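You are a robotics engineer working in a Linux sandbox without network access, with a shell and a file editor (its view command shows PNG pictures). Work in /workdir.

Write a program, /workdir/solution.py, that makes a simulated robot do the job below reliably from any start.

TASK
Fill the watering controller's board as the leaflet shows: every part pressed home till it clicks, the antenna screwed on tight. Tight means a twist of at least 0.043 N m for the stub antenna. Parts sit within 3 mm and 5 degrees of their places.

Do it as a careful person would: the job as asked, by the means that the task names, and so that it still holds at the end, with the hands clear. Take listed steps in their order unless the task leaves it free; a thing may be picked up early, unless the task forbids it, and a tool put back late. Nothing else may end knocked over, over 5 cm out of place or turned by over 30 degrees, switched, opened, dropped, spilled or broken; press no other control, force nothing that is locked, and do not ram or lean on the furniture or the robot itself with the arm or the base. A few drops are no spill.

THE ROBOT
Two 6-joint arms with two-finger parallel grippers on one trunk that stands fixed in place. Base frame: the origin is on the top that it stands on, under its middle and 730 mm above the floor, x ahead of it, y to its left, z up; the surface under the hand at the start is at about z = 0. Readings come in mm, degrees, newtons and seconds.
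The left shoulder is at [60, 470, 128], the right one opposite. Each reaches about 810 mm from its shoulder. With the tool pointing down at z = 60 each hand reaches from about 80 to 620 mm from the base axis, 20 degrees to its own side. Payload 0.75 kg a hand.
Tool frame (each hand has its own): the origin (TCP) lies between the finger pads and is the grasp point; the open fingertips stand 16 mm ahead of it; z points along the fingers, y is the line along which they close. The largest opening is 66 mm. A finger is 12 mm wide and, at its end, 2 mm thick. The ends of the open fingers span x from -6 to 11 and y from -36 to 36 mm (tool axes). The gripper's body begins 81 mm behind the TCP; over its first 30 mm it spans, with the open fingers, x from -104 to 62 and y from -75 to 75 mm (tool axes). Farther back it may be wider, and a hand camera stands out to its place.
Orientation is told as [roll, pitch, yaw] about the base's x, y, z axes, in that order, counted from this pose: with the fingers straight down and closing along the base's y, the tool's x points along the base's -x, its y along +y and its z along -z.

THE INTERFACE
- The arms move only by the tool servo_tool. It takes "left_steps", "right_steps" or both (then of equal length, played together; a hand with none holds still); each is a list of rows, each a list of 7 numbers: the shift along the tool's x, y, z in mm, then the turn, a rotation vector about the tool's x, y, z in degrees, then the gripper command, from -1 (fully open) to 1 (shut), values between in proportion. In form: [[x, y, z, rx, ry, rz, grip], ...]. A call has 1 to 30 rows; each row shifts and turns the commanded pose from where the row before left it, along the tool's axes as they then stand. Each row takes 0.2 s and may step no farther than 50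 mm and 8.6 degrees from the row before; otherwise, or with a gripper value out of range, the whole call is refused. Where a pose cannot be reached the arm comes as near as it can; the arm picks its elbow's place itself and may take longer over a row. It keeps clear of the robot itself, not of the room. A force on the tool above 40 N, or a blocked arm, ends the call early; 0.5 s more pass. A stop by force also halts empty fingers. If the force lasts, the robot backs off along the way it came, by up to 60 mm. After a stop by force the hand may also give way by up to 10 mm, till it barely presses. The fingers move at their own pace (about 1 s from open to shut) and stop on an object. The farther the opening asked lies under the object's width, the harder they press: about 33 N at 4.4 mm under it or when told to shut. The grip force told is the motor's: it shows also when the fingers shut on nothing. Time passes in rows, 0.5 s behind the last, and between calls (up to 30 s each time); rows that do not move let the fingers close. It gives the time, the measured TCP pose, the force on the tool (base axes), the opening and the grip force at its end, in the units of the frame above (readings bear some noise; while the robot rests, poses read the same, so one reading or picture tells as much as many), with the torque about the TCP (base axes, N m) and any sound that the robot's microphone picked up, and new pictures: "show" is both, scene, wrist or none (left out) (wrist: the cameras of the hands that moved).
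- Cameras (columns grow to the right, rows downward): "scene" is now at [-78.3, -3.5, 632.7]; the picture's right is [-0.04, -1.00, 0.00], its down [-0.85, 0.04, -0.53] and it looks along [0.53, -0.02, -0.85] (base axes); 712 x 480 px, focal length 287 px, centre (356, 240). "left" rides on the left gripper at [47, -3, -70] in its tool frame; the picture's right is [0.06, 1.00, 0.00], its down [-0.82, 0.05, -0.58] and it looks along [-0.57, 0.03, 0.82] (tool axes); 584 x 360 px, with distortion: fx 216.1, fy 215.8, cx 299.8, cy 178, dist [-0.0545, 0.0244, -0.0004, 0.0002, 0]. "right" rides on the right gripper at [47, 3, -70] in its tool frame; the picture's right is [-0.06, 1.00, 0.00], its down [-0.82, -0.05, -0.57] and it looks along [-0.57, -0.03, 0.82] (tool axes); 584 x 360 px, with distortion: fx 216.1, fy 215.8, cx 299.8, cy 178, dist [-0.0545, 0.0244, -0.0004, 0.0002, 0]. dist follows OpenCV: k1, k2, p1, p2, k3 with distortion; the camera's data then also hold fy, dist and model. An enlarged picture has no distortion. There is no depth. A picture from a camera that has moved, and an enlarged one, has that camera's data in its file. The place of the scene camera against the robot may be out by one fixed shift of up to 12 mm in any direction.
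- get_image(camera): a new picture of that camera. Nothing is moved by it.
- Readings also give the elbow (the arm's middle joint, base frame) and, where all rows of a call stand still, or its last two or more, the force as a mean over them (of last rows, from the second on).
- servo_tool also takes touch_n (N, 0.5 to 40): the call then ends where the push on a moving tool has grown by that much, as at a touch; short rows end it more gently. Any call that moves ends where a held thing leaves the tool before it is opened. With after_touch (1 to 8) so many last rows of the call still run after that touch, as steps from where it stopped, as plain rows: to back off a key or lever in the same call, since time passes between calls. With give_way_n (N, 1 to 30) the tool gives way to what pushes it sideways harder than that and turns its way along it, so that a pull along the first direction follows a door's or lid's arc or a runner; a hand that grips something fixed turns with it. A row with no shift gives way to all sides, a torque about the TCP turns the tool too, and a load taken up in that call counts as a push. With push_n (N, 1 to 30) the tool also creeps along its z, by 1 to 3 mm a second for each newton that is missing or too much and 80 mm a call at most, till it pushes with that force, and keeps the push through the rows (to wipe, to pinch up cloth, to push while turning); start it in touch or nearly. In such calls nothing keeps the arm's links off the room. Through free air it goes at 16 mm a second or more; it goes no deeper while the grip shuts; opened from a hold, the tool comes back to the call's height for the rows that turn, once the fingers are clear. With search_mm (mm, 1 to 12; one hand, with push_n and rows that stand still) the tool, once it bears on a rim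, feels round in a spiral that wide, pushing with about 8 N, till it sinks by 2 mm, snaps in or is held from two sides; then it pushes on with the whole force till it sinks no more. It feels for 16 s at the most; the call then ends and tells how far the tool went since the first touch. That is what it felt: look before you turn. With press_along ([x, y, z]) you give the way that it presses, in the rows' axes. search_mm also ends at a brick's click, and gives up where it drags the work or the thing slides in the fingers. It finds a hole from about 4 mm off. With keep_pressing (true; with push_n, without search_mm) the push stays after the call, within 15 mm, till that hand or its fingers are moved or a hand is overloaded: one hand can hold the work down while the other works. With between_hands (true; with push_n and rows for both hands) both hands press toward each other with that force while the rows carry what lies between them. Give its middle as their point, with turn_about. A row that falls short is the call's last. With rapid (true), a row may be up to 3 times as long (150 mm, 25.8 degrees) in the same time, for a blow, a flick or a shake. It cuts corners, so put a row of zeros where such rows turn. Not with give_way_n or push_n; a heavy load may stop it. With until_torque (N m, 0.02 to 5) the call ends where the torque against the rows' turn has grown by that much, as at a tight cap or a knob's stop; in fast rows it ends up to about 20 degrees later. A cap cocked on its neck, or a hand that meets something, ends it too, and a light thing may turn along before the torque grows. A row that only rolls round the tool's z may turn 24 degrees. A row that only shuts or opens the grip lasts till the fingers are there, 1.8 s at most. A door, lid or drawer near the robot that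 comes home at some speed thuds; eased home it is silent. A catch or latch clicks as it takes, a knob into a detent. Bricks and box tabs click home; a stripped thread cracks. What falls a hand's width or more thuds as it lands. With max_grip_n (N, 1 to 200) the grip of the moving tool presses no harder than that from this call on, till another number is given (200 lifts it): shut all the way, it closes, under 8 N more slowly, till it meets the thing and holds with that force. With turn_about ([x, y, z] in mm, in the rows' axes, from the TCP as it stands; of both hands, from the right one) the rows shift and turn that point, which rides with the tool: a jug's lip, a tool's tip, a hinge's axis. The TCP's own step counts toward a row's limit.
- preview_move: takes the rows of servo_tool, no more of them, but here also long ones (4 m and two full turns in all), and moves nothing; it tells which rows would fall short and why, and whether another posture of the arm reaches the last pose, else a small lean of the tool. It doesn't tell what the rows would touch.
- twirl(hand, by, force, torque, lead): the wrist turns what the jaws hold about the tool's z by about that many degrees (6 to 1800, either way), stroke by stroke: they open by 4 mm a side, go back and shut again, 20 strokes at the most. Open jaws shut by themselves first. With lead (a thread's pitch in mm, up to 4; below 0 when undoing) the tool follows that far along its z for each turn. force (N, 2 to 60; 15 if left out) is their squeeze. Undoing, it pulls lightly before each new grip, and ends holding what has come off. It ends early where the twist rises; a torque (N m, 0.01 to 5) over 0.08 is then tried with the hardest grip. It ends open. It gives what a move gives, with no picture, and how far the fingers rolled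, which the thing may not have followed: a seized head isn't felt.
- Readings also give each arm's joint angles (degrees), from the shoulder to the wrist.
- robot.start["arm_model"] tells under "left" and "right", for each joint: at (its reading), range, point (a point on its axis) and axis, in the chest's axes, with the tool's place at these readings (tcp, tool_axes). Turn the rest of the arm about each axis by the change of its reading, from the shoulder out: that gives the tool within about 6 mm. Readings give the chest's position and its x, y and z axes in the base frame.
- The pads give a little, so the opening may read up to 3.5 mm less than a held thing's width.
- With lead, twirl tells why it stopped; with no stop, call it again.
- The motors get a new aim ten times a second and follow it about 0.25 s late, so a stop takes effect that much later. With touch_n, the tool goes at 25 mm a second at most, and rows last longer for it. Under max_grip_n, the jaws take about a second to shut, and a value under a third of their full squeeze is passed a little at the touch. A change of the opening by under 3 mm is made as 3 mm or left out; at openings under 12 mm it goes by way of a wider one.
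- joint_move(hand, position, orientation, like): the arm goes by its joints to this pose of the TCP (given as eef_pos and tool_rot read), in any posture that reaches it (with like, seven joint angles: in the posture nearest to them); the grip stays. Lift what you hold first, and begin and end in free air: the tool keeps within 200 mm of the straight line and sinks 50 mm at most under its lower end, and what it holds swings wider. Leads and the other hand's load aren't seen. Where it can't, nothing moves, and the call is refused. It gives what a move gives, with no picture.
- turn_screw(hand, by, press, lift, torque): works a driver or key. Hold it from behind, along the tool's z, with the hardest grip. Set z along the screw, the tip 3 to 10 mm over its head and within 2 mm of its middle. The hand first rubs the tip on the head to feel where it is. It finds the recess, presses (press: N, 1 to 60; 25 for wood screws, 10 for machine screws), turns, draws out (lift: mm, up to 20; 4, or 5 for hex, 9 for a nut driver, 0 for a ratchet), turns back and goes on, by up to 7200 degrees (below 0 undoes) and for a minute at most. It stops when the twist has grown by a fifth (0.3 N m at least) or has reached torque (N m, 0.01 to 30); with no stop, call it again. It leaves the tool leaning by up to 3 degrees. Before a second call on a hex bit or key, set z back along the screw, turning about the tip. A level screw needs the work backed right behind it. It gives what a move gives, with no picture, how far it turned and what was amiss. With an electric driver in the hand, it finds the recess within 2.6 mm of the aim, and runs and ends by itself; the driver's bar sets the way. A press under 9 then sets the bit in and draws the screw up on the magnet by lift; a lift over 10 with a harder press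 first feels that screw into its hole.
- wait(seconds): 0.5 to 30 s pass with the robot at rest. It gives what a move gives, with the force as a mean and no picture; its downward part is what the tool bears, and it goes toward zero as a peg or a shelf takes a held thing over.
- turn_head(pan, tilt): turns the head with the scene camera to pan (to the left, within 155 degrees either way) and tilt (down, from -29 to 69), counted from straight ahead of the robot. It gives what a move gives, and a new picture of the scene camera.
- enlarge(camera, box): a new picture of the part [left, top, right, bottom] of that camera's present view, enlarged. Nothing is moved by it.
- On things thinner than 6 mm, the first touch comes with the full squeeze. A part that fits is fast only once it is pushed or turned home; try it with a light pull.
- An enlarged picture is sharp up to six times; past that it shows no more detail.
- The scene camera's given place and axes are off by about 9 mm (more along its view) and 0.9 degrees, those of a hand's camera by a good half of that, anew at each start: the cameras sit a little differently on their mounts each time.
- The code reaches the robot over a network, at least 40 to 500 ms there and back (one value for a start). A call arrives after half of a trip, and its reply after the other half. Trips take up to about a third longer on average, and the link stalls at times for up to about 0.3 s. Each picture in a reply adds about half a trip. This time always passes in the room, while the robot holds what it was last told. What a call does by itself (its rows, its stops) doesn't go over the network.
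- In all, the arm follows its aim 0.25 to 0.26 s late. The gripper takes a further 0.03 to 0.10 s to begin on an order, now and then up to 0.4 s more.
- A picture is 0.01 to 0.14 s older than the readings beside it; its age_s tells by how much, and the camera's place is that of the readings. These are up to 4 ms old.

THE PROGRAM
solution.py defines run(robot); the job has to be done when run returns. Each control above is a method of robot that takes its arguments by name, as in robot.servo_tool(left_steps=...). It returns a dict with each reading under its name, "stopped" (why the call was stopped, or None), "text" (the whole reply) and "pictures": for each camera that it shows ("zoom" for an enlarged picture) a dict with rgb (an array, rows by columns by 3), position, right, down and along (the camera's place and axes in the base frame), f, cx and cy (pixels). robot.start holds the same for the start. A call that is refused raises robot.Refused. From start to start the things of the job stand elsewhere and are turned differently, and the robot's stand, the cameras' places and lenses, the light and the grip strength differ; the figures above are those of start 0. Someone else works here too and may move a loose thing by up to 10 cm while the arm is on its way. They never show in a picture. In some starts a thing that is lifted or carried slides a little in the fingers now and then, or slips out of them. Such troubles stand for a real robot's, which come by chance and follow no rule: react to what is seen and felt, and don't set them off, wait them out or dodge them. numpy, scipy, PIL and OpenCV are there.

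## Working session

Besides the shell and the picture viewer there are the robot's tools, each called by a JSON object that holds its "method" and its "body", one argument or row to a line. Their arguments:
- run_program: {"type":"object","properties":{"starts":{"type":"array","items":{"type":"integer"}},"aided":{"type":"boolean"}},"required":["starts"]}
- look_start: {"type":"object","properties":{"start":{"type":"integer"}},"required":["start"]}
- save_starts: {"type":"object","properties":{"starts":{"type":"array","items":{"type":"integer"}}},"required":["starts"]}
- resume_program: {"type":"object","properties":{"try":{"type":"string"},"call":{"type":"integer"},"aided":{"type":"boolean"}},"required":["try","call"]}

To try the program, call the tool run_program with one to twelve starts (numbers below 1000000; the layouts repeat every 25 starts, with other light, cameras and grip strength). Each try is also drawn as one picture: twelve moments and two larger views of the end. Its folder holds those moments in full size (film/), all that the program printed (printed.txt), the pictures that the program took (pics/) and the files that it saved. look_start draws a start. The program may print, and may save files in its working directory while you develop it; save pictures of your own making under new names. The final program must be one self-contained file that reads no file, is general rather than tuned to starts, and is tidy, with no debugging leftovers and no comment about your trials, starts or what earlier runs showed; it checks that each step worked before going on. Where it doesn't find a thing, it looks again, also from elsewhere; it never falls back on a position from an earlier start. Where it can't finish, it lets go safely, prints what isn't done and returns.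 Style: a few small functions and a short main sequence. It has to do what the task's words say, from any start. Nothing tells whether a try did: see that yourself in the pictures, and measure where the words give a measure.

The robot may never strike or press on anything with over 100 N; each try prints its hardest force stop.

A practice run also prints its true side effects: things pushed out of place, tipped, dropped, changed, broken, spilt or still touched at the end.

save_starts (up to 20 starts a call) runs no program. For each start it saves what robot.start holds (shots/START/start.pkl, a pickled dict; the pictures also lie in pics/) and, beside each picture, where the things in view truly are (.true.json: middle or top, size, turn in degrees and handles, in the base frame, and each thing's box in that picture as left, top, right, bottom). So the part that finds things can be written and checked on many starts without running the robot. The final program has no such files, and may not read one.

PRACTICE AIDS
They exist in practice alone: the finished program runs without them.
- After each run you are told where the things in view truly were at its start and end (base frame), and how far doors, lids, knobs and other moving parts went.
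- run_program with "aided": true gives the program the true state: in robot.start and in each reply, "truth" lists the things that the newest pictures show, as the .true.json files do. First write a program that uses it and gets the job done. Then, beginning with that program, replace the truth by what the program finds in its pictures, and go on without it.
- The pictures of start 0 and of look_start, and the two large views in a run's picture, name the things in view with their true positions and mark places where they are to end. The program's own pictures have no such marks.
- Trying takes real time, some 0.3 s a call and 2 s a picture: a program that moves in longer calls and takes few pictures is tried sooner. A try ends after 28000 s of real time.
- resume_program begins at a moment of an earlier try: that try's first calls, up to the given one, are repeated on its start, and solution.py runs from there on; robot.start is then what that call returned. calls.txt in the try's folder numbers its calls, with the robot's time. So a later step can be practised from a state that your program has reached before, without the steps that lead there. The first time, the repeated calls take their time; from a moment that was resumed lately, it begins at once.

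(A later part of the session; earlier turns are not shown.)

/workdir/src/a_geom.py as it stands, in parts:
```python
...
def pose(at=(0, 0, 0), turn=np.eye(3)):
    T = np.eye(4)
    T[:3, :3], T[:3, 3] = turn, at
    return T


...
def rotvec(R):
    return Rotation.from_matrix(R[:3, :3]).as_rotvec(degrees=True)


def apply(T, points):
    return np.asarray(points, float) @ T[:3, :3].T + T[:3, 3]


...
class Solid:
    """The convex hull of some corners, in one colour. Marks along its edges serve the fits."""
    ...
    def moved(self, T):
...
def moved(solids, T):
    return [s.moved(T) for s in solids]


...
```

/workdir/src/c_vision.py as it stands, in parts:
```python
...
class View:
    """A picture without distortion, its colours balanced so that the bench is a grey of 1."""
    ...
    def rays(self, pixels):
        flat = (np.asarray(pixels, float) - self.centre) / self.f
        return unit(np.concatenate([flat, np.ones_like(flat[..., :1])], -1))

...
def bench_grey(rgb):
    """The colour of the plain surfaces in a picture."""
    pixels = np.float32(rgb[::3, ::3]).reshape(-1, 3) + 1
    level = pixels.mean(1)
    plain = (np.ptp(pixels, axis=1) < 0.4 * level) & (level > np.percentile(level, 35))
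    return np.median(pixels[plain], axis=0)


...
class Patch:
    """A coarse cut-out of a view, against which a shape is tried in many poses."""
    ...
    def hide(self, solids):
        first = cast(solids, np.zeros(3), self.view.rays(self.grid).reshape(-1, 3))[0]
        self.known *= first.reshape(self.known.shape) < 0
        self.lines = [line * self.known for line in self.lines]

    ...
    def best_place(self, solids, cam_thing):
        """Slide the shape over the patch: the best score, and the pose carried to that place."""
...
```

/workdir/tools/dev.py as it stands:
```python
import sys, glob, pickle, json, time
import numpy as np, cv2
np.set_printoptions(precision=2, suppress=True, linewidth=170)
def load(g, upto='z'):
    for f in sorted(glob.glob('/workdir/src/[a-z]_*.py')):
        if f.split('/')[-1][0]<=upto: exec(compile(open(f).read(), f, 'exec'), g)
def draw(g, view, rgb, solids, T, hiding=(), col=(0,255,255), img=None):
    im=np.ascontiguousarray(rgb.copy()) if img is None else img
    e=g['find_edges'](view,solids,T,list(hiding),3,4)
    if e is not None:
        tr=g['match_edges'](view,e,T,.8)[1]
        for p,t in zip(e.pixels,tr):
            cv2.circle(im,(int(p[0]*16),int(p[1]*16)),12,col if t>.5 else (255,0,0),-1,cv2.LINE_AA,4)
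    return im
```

View /workdir/tmp/a.png

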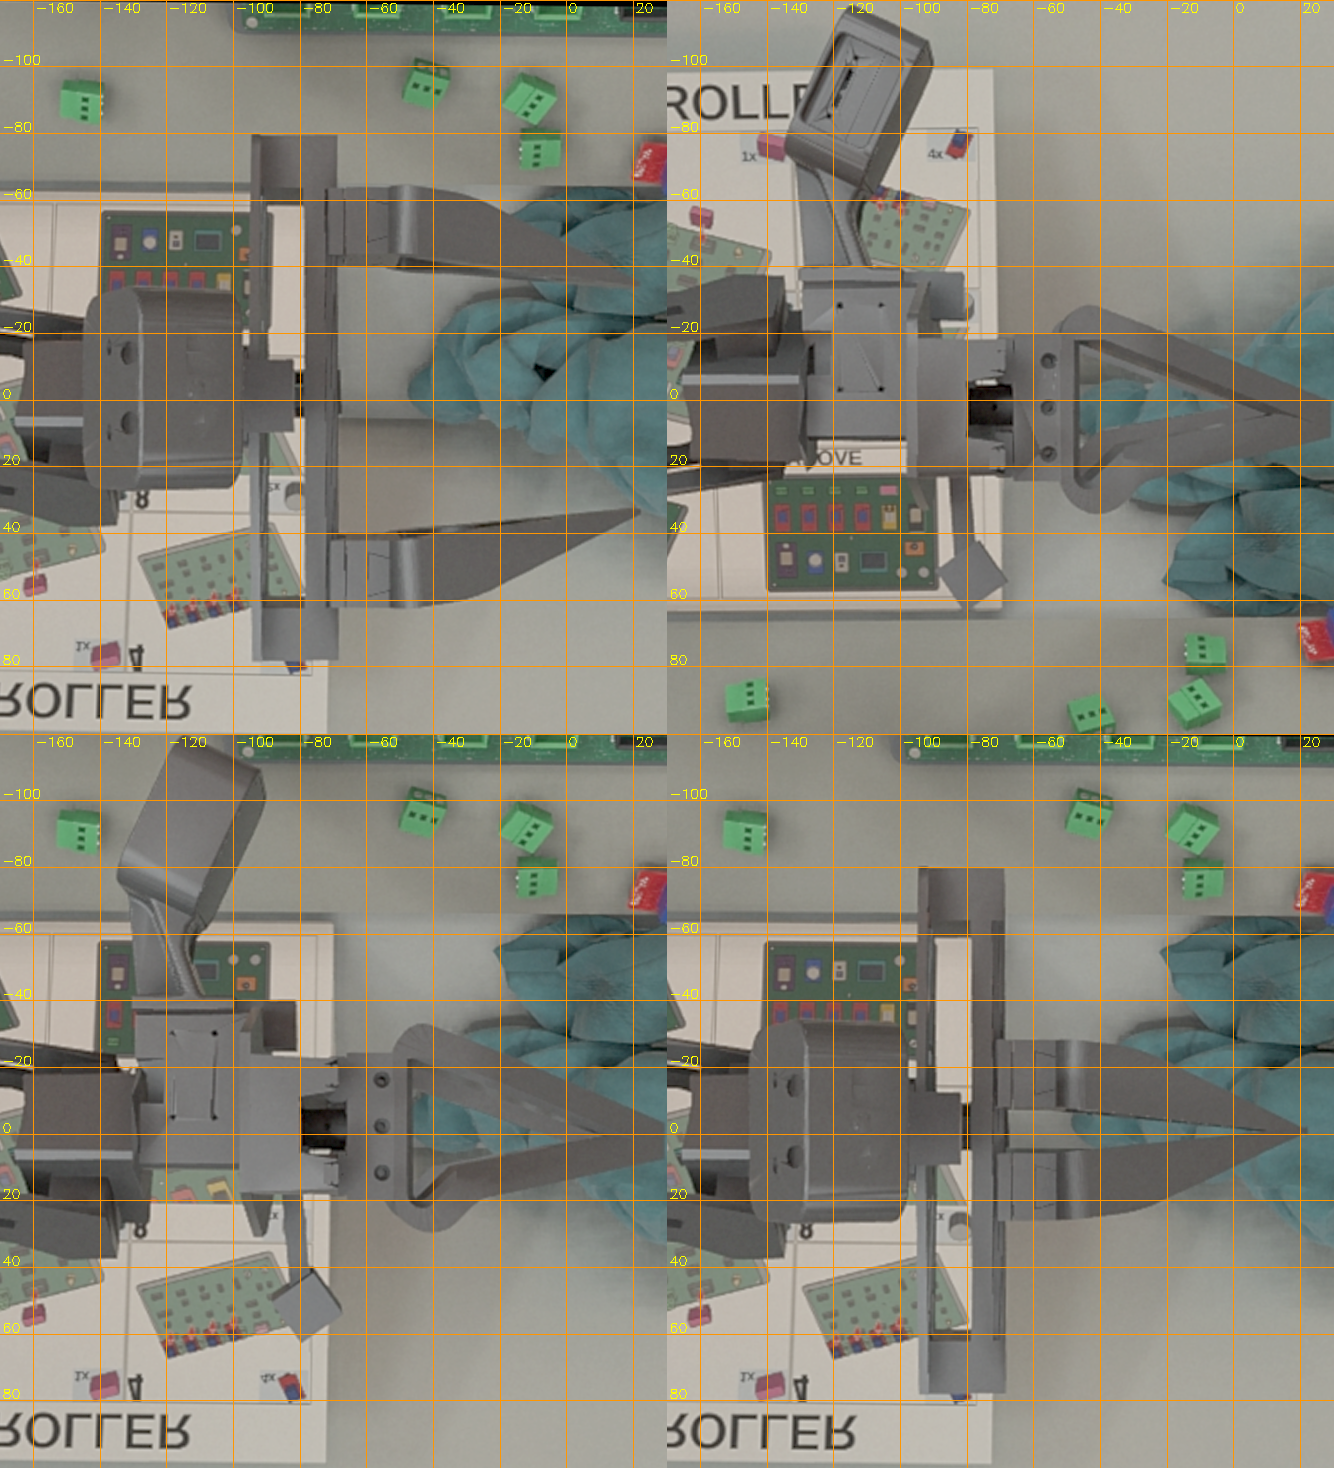

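View /workdir/tmp/b.png

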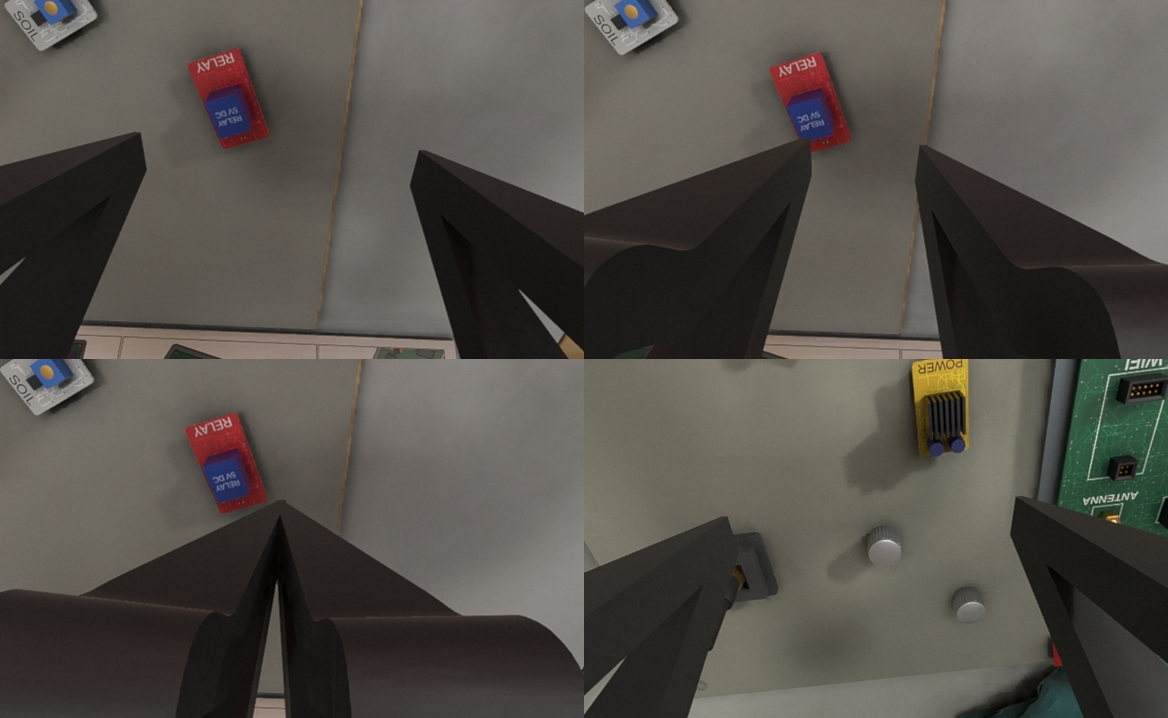

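```bash
cd /workdir
cat > tmp/cal_arm.py <<'EOF'
import sys; sys.path.insert(0,'tools')
from dev import *
load(globals(),'c')
import os
R0=np.diag([-1.,1,-1])
def tcp(r,h): return pose(r[h+'_eef_pos'],Rotation.from_euler('xyz',r[h+'_tool_rot'],degrees=True).as_matrix()@R0)
def fingers(g):
    return [Solid([(x*w,s*(g/2+y),z) for w,y0,y1,z in ((8,-.5,3,17),(31,4,30,-42),(31,4,30,-75)) for x in(-1,1) for y in(y0,y1)],'black') for s in(-1,1)]
coarse=[s for s in BOARD[2:] if s.colour!='line']
res={}
for st in (0,2,4,8):
    P=pickle.load(open(f'runs/008_start{st}/data.pkl','rb'))
    b=[t for t in P['truth'] if t['name']=='carrier board'][0]
    Bd=pose([*b['centre'][:2],24],rot([0,0,b['yaw']]))
    for h in ('left','right'):
        rows=[]
        grey=bench_grey([d for d in P['out'] if d['tag']=='finger' and d['hand']==h][0]['pic']['rgb'])
        for d in P['out']:
            if d['tag']!='board' or d['hand']!=h: continue
            v=View(d['pic'],grey); T0=inv(v.read)@Bd; tool=tcp(d['read'],h)
            hid=moved(fingers(66),inv(v.read)@tool)
            ray=v.rays(v.size/2); c=ray*(T0[:3,3]@T0[:3,2])/(ray@T0[:3,2])
            pa=Patch(v,c,130,1.5); pa.hide(hid)
            mid=apply(inv(T0),c); near=[s for s in coarse if norm((s.middle-mid)[:2])<80]
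            cs=[pa.best_place(near,pose(turn=rot(ray*dz))@T0) for dz in (-4,0,4)]
            f=fit(v,BOARD,max(cs,key=lambda c:c[0])[1],reach=20,hiding=hid)
            rows.append(dict(score=f.score,cam=Bd@inv(f.pose),read=v.read,tool=tool,r=d['read'],cmd=d['cmd'],spread=f.spread))
        res[st,h]=rows
        print(st,h,np.array([r['score'] for r in rows]))
pickle.dump(res,open('tmp/arm.pkl','wb'))
EOF
time python3 tmp/cal_arm.py
cat > tmp/cal_arm2.py <<'EOF'
import sys; sys.path.insert(0,'tools')
from dev import *
load(globals(),'c')
from scipy.optimize import least_squares
res=pickle.load(open('tmp/arm.pkl','rb'))
def fk(q,s):
    A=rot([0,0,s*q[0]]); up=A@rot([0,q[1]+11.31,0])@[0,0,305.94]; F=A@rot([0,q[1]+q[2],0]); R=F@rot([0,0,s*q[3]])@rot([0,q[4],0])@rot([0,0,s*q[5]])
    return pose(np.array([60,-470*s,128])+up+F[:,2]*300+R[:,2]*199.8,R)
def diff(A,B): return np.r_[A[:3,3]-B[:3,3],rotvec(A@inv(B))]
def six(x): return pose(x[:3],rot(x[3:]))
def grav(q,s):
    def U(q):
        T=fk(q,s); el=128+305.94*np.cos(np.radians(q[1]+11.31)); w=T[2,3]-200*T[2,2]
        return .5*el+.9*(el+w)/2+.9*(T[2,3]-110*T[2,2]-10*T[2,0])
    return np.array([(U(q+np.eye(6)[i]*.01)-U(q))/np.radians(.01) for i in range(6)])*9.81e-3
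for (st,h),rows in res.items():
    s=-1 if h=='left' else 1
    rows=[r for r in rows if r['score']>.6]
    for r in rows:
        q0=np.delete(r['r'][h+'_joint angles'],2)
        r['q']=least_squares(lambda q:np.r_[diff(fk(q,s),r['tool']),(q-q0)*.5],q0).x; r['dq']=r['q']-q0
        r['qc']=least_squares(lambda q:diff(fk(q,s),pose(*r['cmd'])),q0).x; r['g']=grav(r['q'],s)
    mount=inv(rows[0]['tool'])@rows[0]['read']
    print(st,h,'fk-read',np.abs([r['dq'] for r in rows]).max(0))
    for mode in (0,1,2):
        def f(x):
            e=[]
            for r in rows:
                q=r['q']+x[:6]+(mode>0)*x[18:24]*r['g']+(mode>1)*x[24:30]*np.tanh(r['g']*10)
                e.append(diff(six(x[12:18])@fk(q,s)@mount@six(x[6:12]),r['cam'])*[1,1,1,4,4,4])
            return np.r_[np.ravel(e),x*.1,x[12:18]*[0,0,0,5,5,1]]
        o=least_squares(f,np.zeros(30)); e=o.fun[:6*len(rows)].reshape(-1,6)/[1,1,1,4,4,4]
        print('  ',mode,'rms',e.std(0),'off',o.x[:6],'mount',o.x[6:12],'base',o.x[12:15], ('flex',o.x[19:23]) if mode==1 else '',('play',o.x[25:29]) if mode>1 else '')
    if st==0:
        for r in rows[:12]: print('     ',r['q'].round(),r['q']-r['qc'],r['g'])
EOF
python3 tmp/cal_arm2.py
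```

```text
0 left [0.77 0.8  0.85 0.83 0.85 0.85 0.74 0.75 0.79 0.84 0.78 0.8  0.82 0.81 0.82 0.8  0.74 0.81 0.81 0.83 0.77 0.83]
0 right [0.73 0.81 0.68 0.85 0.85 0.86 0.75 0.44 0.76 0.77 0.84 0.77 0.86 0.2  0.8  0.78 0.24 0.8  0.8  0.77 0.83 0.73]
2 left [0.73 0.72 0.8  0.83 0.78 0.79 0.16 0.71 0.81 0.72 0.76 0.81 0.71 0.85 0.73 0.76 0.7  0.75 0.71 0.77 0.73 0.8 ]
2 right [0.82 0.21 0.41 0.87 0.81 0.87 0.79 0.87 0.26 0.81 0.34 0.83 0.81 0.44 0.78 0.78 0.84 0.75 0.77 0.61 0.24 0.78]
4 left [0.78 0.78 0.8  0.85 0.83 0.84 0.85 0.77 0.89 0.76 0.82 0.78 0.87 0.76 0.83 0.76 0.8  0.8  0.77 0.84 0.82 0.76]
4 right [0.78 0.82 0.76 0.85 0.87 0.85 0.78 0.88 0.81 0.86 0.8  0.88 0.79 0.82 0.78 0.79 0.81 0.83 0.79 0.84 0.77 0.77]
8 left [0.8  0.78 0.83 0.85 0.84 0.86 0.87 0.76 0.87 0.77 0.83 0.78 0.88 0.82 0.82 0.8  0.84 0.82 0.78 0.83 0.83 0.78]
8 right [0.78 0.83 0.74 0.84 0.86 0.86 0.77 0.9  0.81 0.87 0.81 0.88 0.78 0.83 0.8  0.8  0.82 0.82 0.81 0.85 0.78 0.78]
0 left fk-read [0.06 0.14 0.12 0.09 0.12 0.09]
   0 rms [0.18 0.15 0.26 0.07 0.1  0.08] off [-0.19  0.18  0.25  0.25 -0.13 -1.32] mount [ 2.79 -1.41 -6.41 -0.08  0.23 -1.02] base [1.22 0.33 0.5 ]  
   1 rms [0.17 0.15 0.25 0.06 0.1  0.08] off [-0.19  0.23  0.13  0.25 -0.13 -1.32] mount [ 2.8  -1.26 -6.68 -0.06  0.24 -1.02] base [ 1.15  0.53 -0.11] ('flex', array([ 0.01, -0.02,  0.21,  0.23])) 
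   2 rms [0.16 0.16 0.25 0.06 0.1  0.08] off [-0.19  0.11  0.06  0.25 -0.13 -1.32] mount [ 2.8  -1.25 -6.69 -0.06  0.24 -1.01] base [ 1.15  0.53 -0.16]  ('play', array([-0.11, -0.06,  0.02,  0.05]))
      [ 43.  28.  73.  29.  77. -91.] [-0.18  0.23  1.12 -0.32 -0.29  0.03] [ 0.   -8.35 -3.94  0.44 -0.    0.  ]
      [ 73.  43.  43. -11.  85. -60.] [ 0.13  0.43  0.93  0.36  0.13 -0.36] [ 0.   -9.76 -4.12 -0.08 -0.15  0.02]
      [ 73.  21.  92. -31.  55. -77.] [-0.14  1.91 -0.11  0.1   0.3   0.31] [ 0.   -7.54 -3.88 -0.24 -0.13  0.02]
      [ 55.  39.  51.   8.  76. -33.] [ 0.06  0.29  1.09 -0.35 -0.06  0.  ] [ 0.   -9.56 -4.23  0.16 -0.25  0.  ]
      [ 72.  38.  61. -15.  84. 140.] [-0.22  2.15  0.02  0.43 -0.23 -0.08] [ 0.   -9.05 -3.82 -0.26  0.11 -0.01]
      [  77.   29.   81.  -23.   68. -145.] [-0.28  1.99 -0.01  0.25 -0.03  0.18] [ 0.   -8.15 -3.71 -0.24  0.06 -0.03]
      [  65.   51.   28.  171. -102.    3.] [ 0.09  0.62  0.47  0.06  0.07 -0.31] [ 0.   -9.89 -3.79 -0.11 -0.09 -0.01]
      [ 61.  33.  62. 174. -82.  -1.] [ 0.02  2.2  -0.25  0.14 -0.25  0.19] [ 0.   -8.74 -3.92 -0.08 -0.04 -0.01]
      [  73.   50.   36.  165. -103.   92.] [-0.04  0.33  1.05  0.14  0.28 -0.29] [ 0.   -9.9  -3.84 -0.11 -0.12 -0.01]
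      [ 69.  39.  64. 157. -56. -86.] [ 0.18  2.18  0.11  0.45 -0.21  0.28] [ 0.   -9.46 -4.16 -0.33  0.24 -0.03]
      [ 62.  38.  57. 168. -78. -13.] [ 0.25  2.38  0.67 -0.11 -0.12 -0.2 ] [ 0.   -9.19 -3.97 -0.18  0.01 -0.02]
      [ 73.  39.  57. 159. -85. -96.] [-0.09  0.44  0.69  0.56 -0.05 -0.05] [ 0.   -9.27 -3.96 -0.36 -0.    0.  ]
0 right fk-read [0.07 0.13 0.13 0.09 0.09 0.1 ]
   0 rms [0.38 0.29 0.29 0.08 0.1  0.11] off [ 0.14 -0.07 -0.09  0.55 -2.24  2.04] mount [ 1.54 -2.45 -3.54 -0.54  0.01  0.87] base [-4.58  0.85  2.51]  
   1 rms [0.38 0.28 0.28 0.08 0.09 0.11] off [ 0.13 -0.03  0.03  0.57 -2.23  2.03] mount [ 1.53 -2.33 -3.73 -0.53  0.02  0.87] base [-4.69  0.64  2.  ] ('flex', array([0.01, 0.05, 0.18, 0.01])) 
   2 rms [0.38 0.28 0.27 0.08 0.09 0.11] off [ 0.14 -0.01  0.    0.56 -2.23  2.04] mount [ 1.53 -2.34 -3.72 -0.53  0.02  0.87] base [-4.68  0.65  2.02]  ('play', array([ 0.01, -0.  , -0.01,  0.03]))
      [  53.   33.   60.    8.   94. -136.] [-0.12  0.26  0.99 -0.29 -0.27  0.18] [ 0.   -8.62 -3.82  0.17  0.15  0.  ]
      [  68.   21.   82.  -15.   79. -157.] [ 0.01  1.91 -0.25  0.35  0.29  0.18] [ 0.   -7.47 -3.76 -0.17  0.11 -0.02]
      [  39.   48.   45.   24.  119. -124.] [-0.18  0.33  0.97 -0.39 -0.45 -0.28] [ 0.   -9.45 -3.53  0.34  0.41 -0.01]
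      [  76.   43.   55.  -30.   87. -116.] [ 0.01  2.11  0.14  0.59  0.08 -0.18] [ 0.   -9.44 -3.84 -0.33  0.11 -0.03]
      [ 70.  27.  79. -13.  66.   8.] [ 0.06  2.12 -0.28 -0.08  0.45 -0.28] [ 0.   -8.29 -4.02 -0.16 -0.18  0.02]
      [ 77.  30.  77. -23.  71. -45.] [ 0.02  0.24  1.07  0.1  -0.29  0.58] [-0.   -8.47 -3.91 -0.22 -0.07  0.02]
      [ 61.  31.  67.  -6.  78. -59.] [-0.3   1.9   1.29 -0.33 -0.5   0.07] [ 0.   -8.66 -4.05 -0.   -0.11  0.01]
      [ 64.  49.  32.  -8.  99. -55.] [-0.13  0.57  0.59  0.1  -0.07  0.14] [ 0.   -9.96 -3.98 -0.04 -0.06  0.01]
      [  67.   20.   90.   -7.   57. -132.] [-0.12  1.82 -0.09 -0.07  0.42  0.38] [ 0.   -7.41 -3.87 -0.02 -0.12  0.01]
      [51. 21. 86. -5. 73. 89.] [ 0.09  0.31  0.73  0.04 -0.17 -0.27] [ 0.   -7.49 -3.82 -0.15 -0.01 -0.  ]
      [ 58.  17.  89.  -7.  65. -21.] [-0.02  1.77  0.14 -0.03  0.03  0.43] [ 0.   -7.31 -4.03 -0.05 -0.21  0.02]
      [ 67.  31.  76. -31.  80.  58.] [-0.23  0.27  0.97  0.47 -0.37 -0.2 ] [ 0.   -8.45 -3.8  -0.45  0.07  0.03]
2 left fk-read [0.08 0.14 0.13 0.12 0.1  0.08]
   0 rms [0.14 0.17 0.13 0.06 0.06 0.04] off [-1.11 -0.01  0.29  3.53 -0.1  -0.56] mount [ 1.39  7.1   0.54  0.22  0.78 -0.24] base [0.6  3.17 1.26]  
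   1 rms [0.13 0.16 0.13 0.04 0.05 0.04] off [-1.1  -0.02  0.39  3.55 -0.1  -0.56] mount [ 1.39  7.32  0.13  0.26  0.78 -0.24] base [0.45 3.47 0.38] ('flex', array([0.01, 0.04, 0.39, 0.17])) 
   2 rms [0.12 0.16 0.13 0.04 0.05 0.04] off [-1.1  -0.01  0.2   3.54 -0.1  -0.56] mount [ 1.39  7.31  0.13  0.27  0.78 -0.24] base [0.45 3.47 0.38]  ('play', array([ 0.01, -0.2 , -0.04,  0.01]))
2 right fk-read [0.06 0.09 0.14 0.09 0.08 0.09]
   0 rms [0.34 0.61 0.28 0.31 0.14 0.07] off [ 1.43  0.47 -0.06 -3.75 -2.97 -0.8 ] mount [-1.78  2.1  -1.05 -0.3  -0.41  0.52] base [-5.61  4.27 -2.1 ]  
   1 rms [0.27 0.61 0.3  0.26 0.15 0.09] off [ 1.43 -0.12  0.03 -3.71 -2.79 -0.83] mount [-1.83  2.65 -1.93 -0.25 -0.42  0.54] base [-5.32  4.61 -4.88] ('flex', array([-0.03,  0.  ,  0.64,  0.58])) 
   2 rms [0.28 0.61 0.3  0.25 0.14 0.1 ] off [ 1.43 -0.05  0.01 -3.71 -2.8  -0.83] mount [-1.84  2.63 -1.88 -0.26 -0.43  0.54] base [-5.32  4.61 -4.79]  ('play', array([ 0.05, -0.01,  0.16, -0.05]))
4 left fk-read [0.05 0.13 0.16 0.1  0.15 0.1 ]
   0 rms [0.26 0.29 0.29 0.04 0.11 0.11] off [-0.14  0.12 -0.24 -0.2   1.87  0.66] mount [-0.14  4.11  2.24 -0.17  0.3  -0.44] base [3.73 0.25 0.38]  
   1 rms [0.25 0.28 0.28 0.05 0.1  0.09] off [-0.13 -0.05 -0.15 -0.19  1.87  0.66] mount [-0.15  4.37  1.79 -0.14  0.3  -0.44] base [ 3.73  0.45 -0.85] ('flex', array([-0.01,  0.02,  0.33,  0.09])) 
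   2 rms [0.24 0.29 0.28 0.05 0.1  0.09] off [-0.13 -0.03 -0.06 -0.19  1.87  0.65] mount [-0.14  4.39  1.77 -0.14  0.31 -0.44] base [ 3.73  0.44 -0.94]  ('play', array([0.03, 0.06, 0.03, 0.07]))
4 right fk-read [0.06 0.11 0.16 0.08 0.09 0.1 ]
   0 rms [0.6  0.4  0.23 0.1  0.09 0.11] off [ 0.46 -0.14 -0.12 -1.22  0.04 -1.52] mount [-1.08 -2.83 -5.91 -0.15  0.48 -0.47] base [-0.22  0.99  0.75]  
   1 rms [0.6  0.4  0.24 0.1  0.09 0.11] off [ 0.46 -0.04  0.04 -1.2   0.05 -1.52] mount [-1.08 -2.8  -5.98 -0.14  0.49 -0.47] base [-0.26  0.76  0.6 ] ('flex', array([ 0.01,  0.05,  0.1 , -0.04])) 
   2 rms [0.6  0.4  0.24 0.09 0.08 0.11] off [ 0.46 -0.03  0.07 -1.21  0.05 -1.52] mount [-1.08 -2.81 -6.   -0.13  0.49 -0.47] base [-0.25  0.74  0.53]  ('play', array([ 0.03, -0.07, -0.13, -0.03]))
8 left fk-read [0.1  0.15 0.13 0.07 0.12 0.11]
   0 rms [0.3  0.25 0.23 0.06 0.09 0.06] off [ 0.62  0.15  0.02 -1.89  0.04 -1.49] mount [ 1.    1.31 -4.99 -0.36 -0.49  0.47] base [ 0.04 -1.13  0.26]  
   1 rms [0.3  0.25 0.22 0.06 0.08 0.06] off [ 0.62  0.16 -0.14 -1.88  0.04 -1.49] mount [ 1.    1.37 -5.09 -0.36 -0.49  0.47] base [ 0.03 -1.03 -0.05] ('flex', array([ 0.  , -0.04,  0.09,  0.04])) 
   2 rms [0.3  0.24 0.22 0.05 0.09 0.06] off [ 0.62  0.09 -0.09 -1.88  0.04 -1.48] mount [ 0.99  1.35 -5.07 -0.36 -0.5   0.47] base [ 0.03 -1.01  0.07]  ('play', array([-0.09,  0.09, -0.02, -0.12]))
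8 right fk-read [0.06 0.12 0.15 0.08 0.11 0.09]
   0 rms [0.64 0.32 0.19 0.06 0.1  0.1 ] off [ 0.26 -0.1  -0.02 -0.24 -0.39 -0.01] mount [-1.99 -4.68 -3.64  0.14 -0.72  1.44] base [-0.79  0.42  1.46]  
   1 rms [0.63 0.34 0.18 0.06 0.09 0.1 ] off [ 0.26 -0.09  0.2  -0.21 -0.38 -0.01] mount [-1.98 -4.59 -3.79  0.15 -0.7   1.44] base [-0.87  0.12  0.89] ('flex', array([ 0.  ,  0.07,  0.26, -0.2 ])) 
   2 rms [0.63 0.34 0.19 0.06 0.09 0.1 ] off [ 0.26 -0.05  0.13 -0.22 -0.38 -0.01] mount [-1.98 -4.6  -3.8   0.15 -0.7   1.44] base [-0.86  0.11  0.87]  ('play', array([ 0.05, -0.13, -0.08, -0.01]))
real	0m20.202s
user	0m20.019s
sys	0m0.264s
```

```bash
cd /workdir; ls -la . src tools tmp runs; wc -l src/*
```

```text
.:
total 80
drwxr-xr-x  9 agent agent  4096 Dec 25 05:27 .
drwxr-xr-x 22 root  root   4096 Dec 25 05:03 ..
drwxr-xr-x  2 agent agent  4096 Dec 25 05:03 pics
drwxr-xr-x 13 agent agent  4096 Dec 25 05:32 runs
drwxr-xr-x 27 agent agent  4096 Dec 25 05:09 shots
-rw-r--r--  1 agent agent  2914 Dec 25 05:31 solution.py
drwxr-xr-x  2 agent agent  4096 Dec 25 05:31 src
drwxr-xr-x  3 agent agent  4096 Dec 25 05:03 start0
drwxr-xr-x  2 agent agent  4096 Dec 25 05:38 tmp
drwxr-xr-x  2 agent agent  4096 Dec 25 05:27 tools
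-rw-r--r--  1 agent agent 34291 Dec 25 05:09 truth_all.txt

runs:
total 52
drwxr-xr-x 13 agent agent 4096 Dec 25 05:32 .
drwxr-xr-x  9 agent agent 4096 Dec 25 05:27 ..
drwxr-xr-x  3 agent agent 4096 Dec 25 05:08 002_start1
drwxr-xr-x  4 agent agent 4096 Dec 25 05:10 004_start0
drwxr-xr-x  4 agent agent 4096 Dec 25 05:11 005_start0
drwxr-xr-x  4 agent agent 4096 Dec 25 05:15 006_start0
drwxr-xr-x  4 agent agent 4096 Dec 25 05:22 007_start0
drwxr-xr-x  4 agent agent 4096 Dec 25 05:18 007_start12
drwxr-xr-x  4 agent agent 4096 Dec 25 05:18 007_start23
drwxr-xr-x  4 agent agent 4096 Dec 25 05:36 008_start0
drwxr-xr-x  4 agent agent 4096 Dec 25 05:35 008_start2
drwxr-xr-x  4 agent agent 4096 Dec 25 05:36 008_start4
drwxr-xr-x  4 agent agent 4096 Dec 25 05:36 008_start8

src:
total 36
drwxr-xr-x 2 agent agent  4096 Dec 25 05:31 .
drwxr-xr-x 9 agent agent  4096 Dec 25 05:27 ..
-rw-r--r-- 1 agent agent  5504 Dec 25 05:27 a_geom.py
-rw-r--r-- 1 agent agent  5573 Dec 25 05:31 b_shapes.py
-rw-r--r-- 1 agent agent 12159 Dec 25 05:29 c_vision.py

tmp:
total 6168
drwxr-xr-x 2 agent agent    4096 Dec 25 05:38 .
drwxr-xr-x 9 agent agent    4096 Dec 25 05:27 ..
-rw-r--r-- 1 agent agent 1777812 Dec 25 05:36 a.png
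-rw-r--r-- 1 agent agent  720141 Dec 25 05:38 arm.pkl
-rw-r--r-- 1 agent agent  877976 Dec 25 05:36 b.png
-rw-r--r-- 1 agent agent 2875945 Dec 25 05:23 c.png
-rw-r--r-- 1 agent agent   18189 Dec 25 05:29 cal.pkl
-rw-r--r-- 1 agent agent    1636 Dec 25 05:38 cal_arm.py
-rw-r--r-- 1 agent agent    1954 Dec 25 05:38 cal_arm2.py
-rw-r--r-- 1 agent agent    3054 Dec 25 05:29 cal_board.py
-rw-r--r-- 1 agent agent    6131 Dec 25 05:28 cal_models.py
-rw-r--r-- 1 agent agent     794 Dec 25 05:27 t1.py

tools:
total 16
drwxr-xr-x 2 agent agent 4096 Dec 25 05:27 .
drwxr-xr-x 9 agent agent 4096 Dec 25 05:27 ..
-rw-r--r-- 1 agent agent  698 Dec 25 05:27 dev.py
-rw-r--r-- 1 agent agent  722 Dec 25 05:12 mont.py
  140 src/a_geom.py
  106 src/b_shapes.py
  234 src/c_vision.py
  480 total
```

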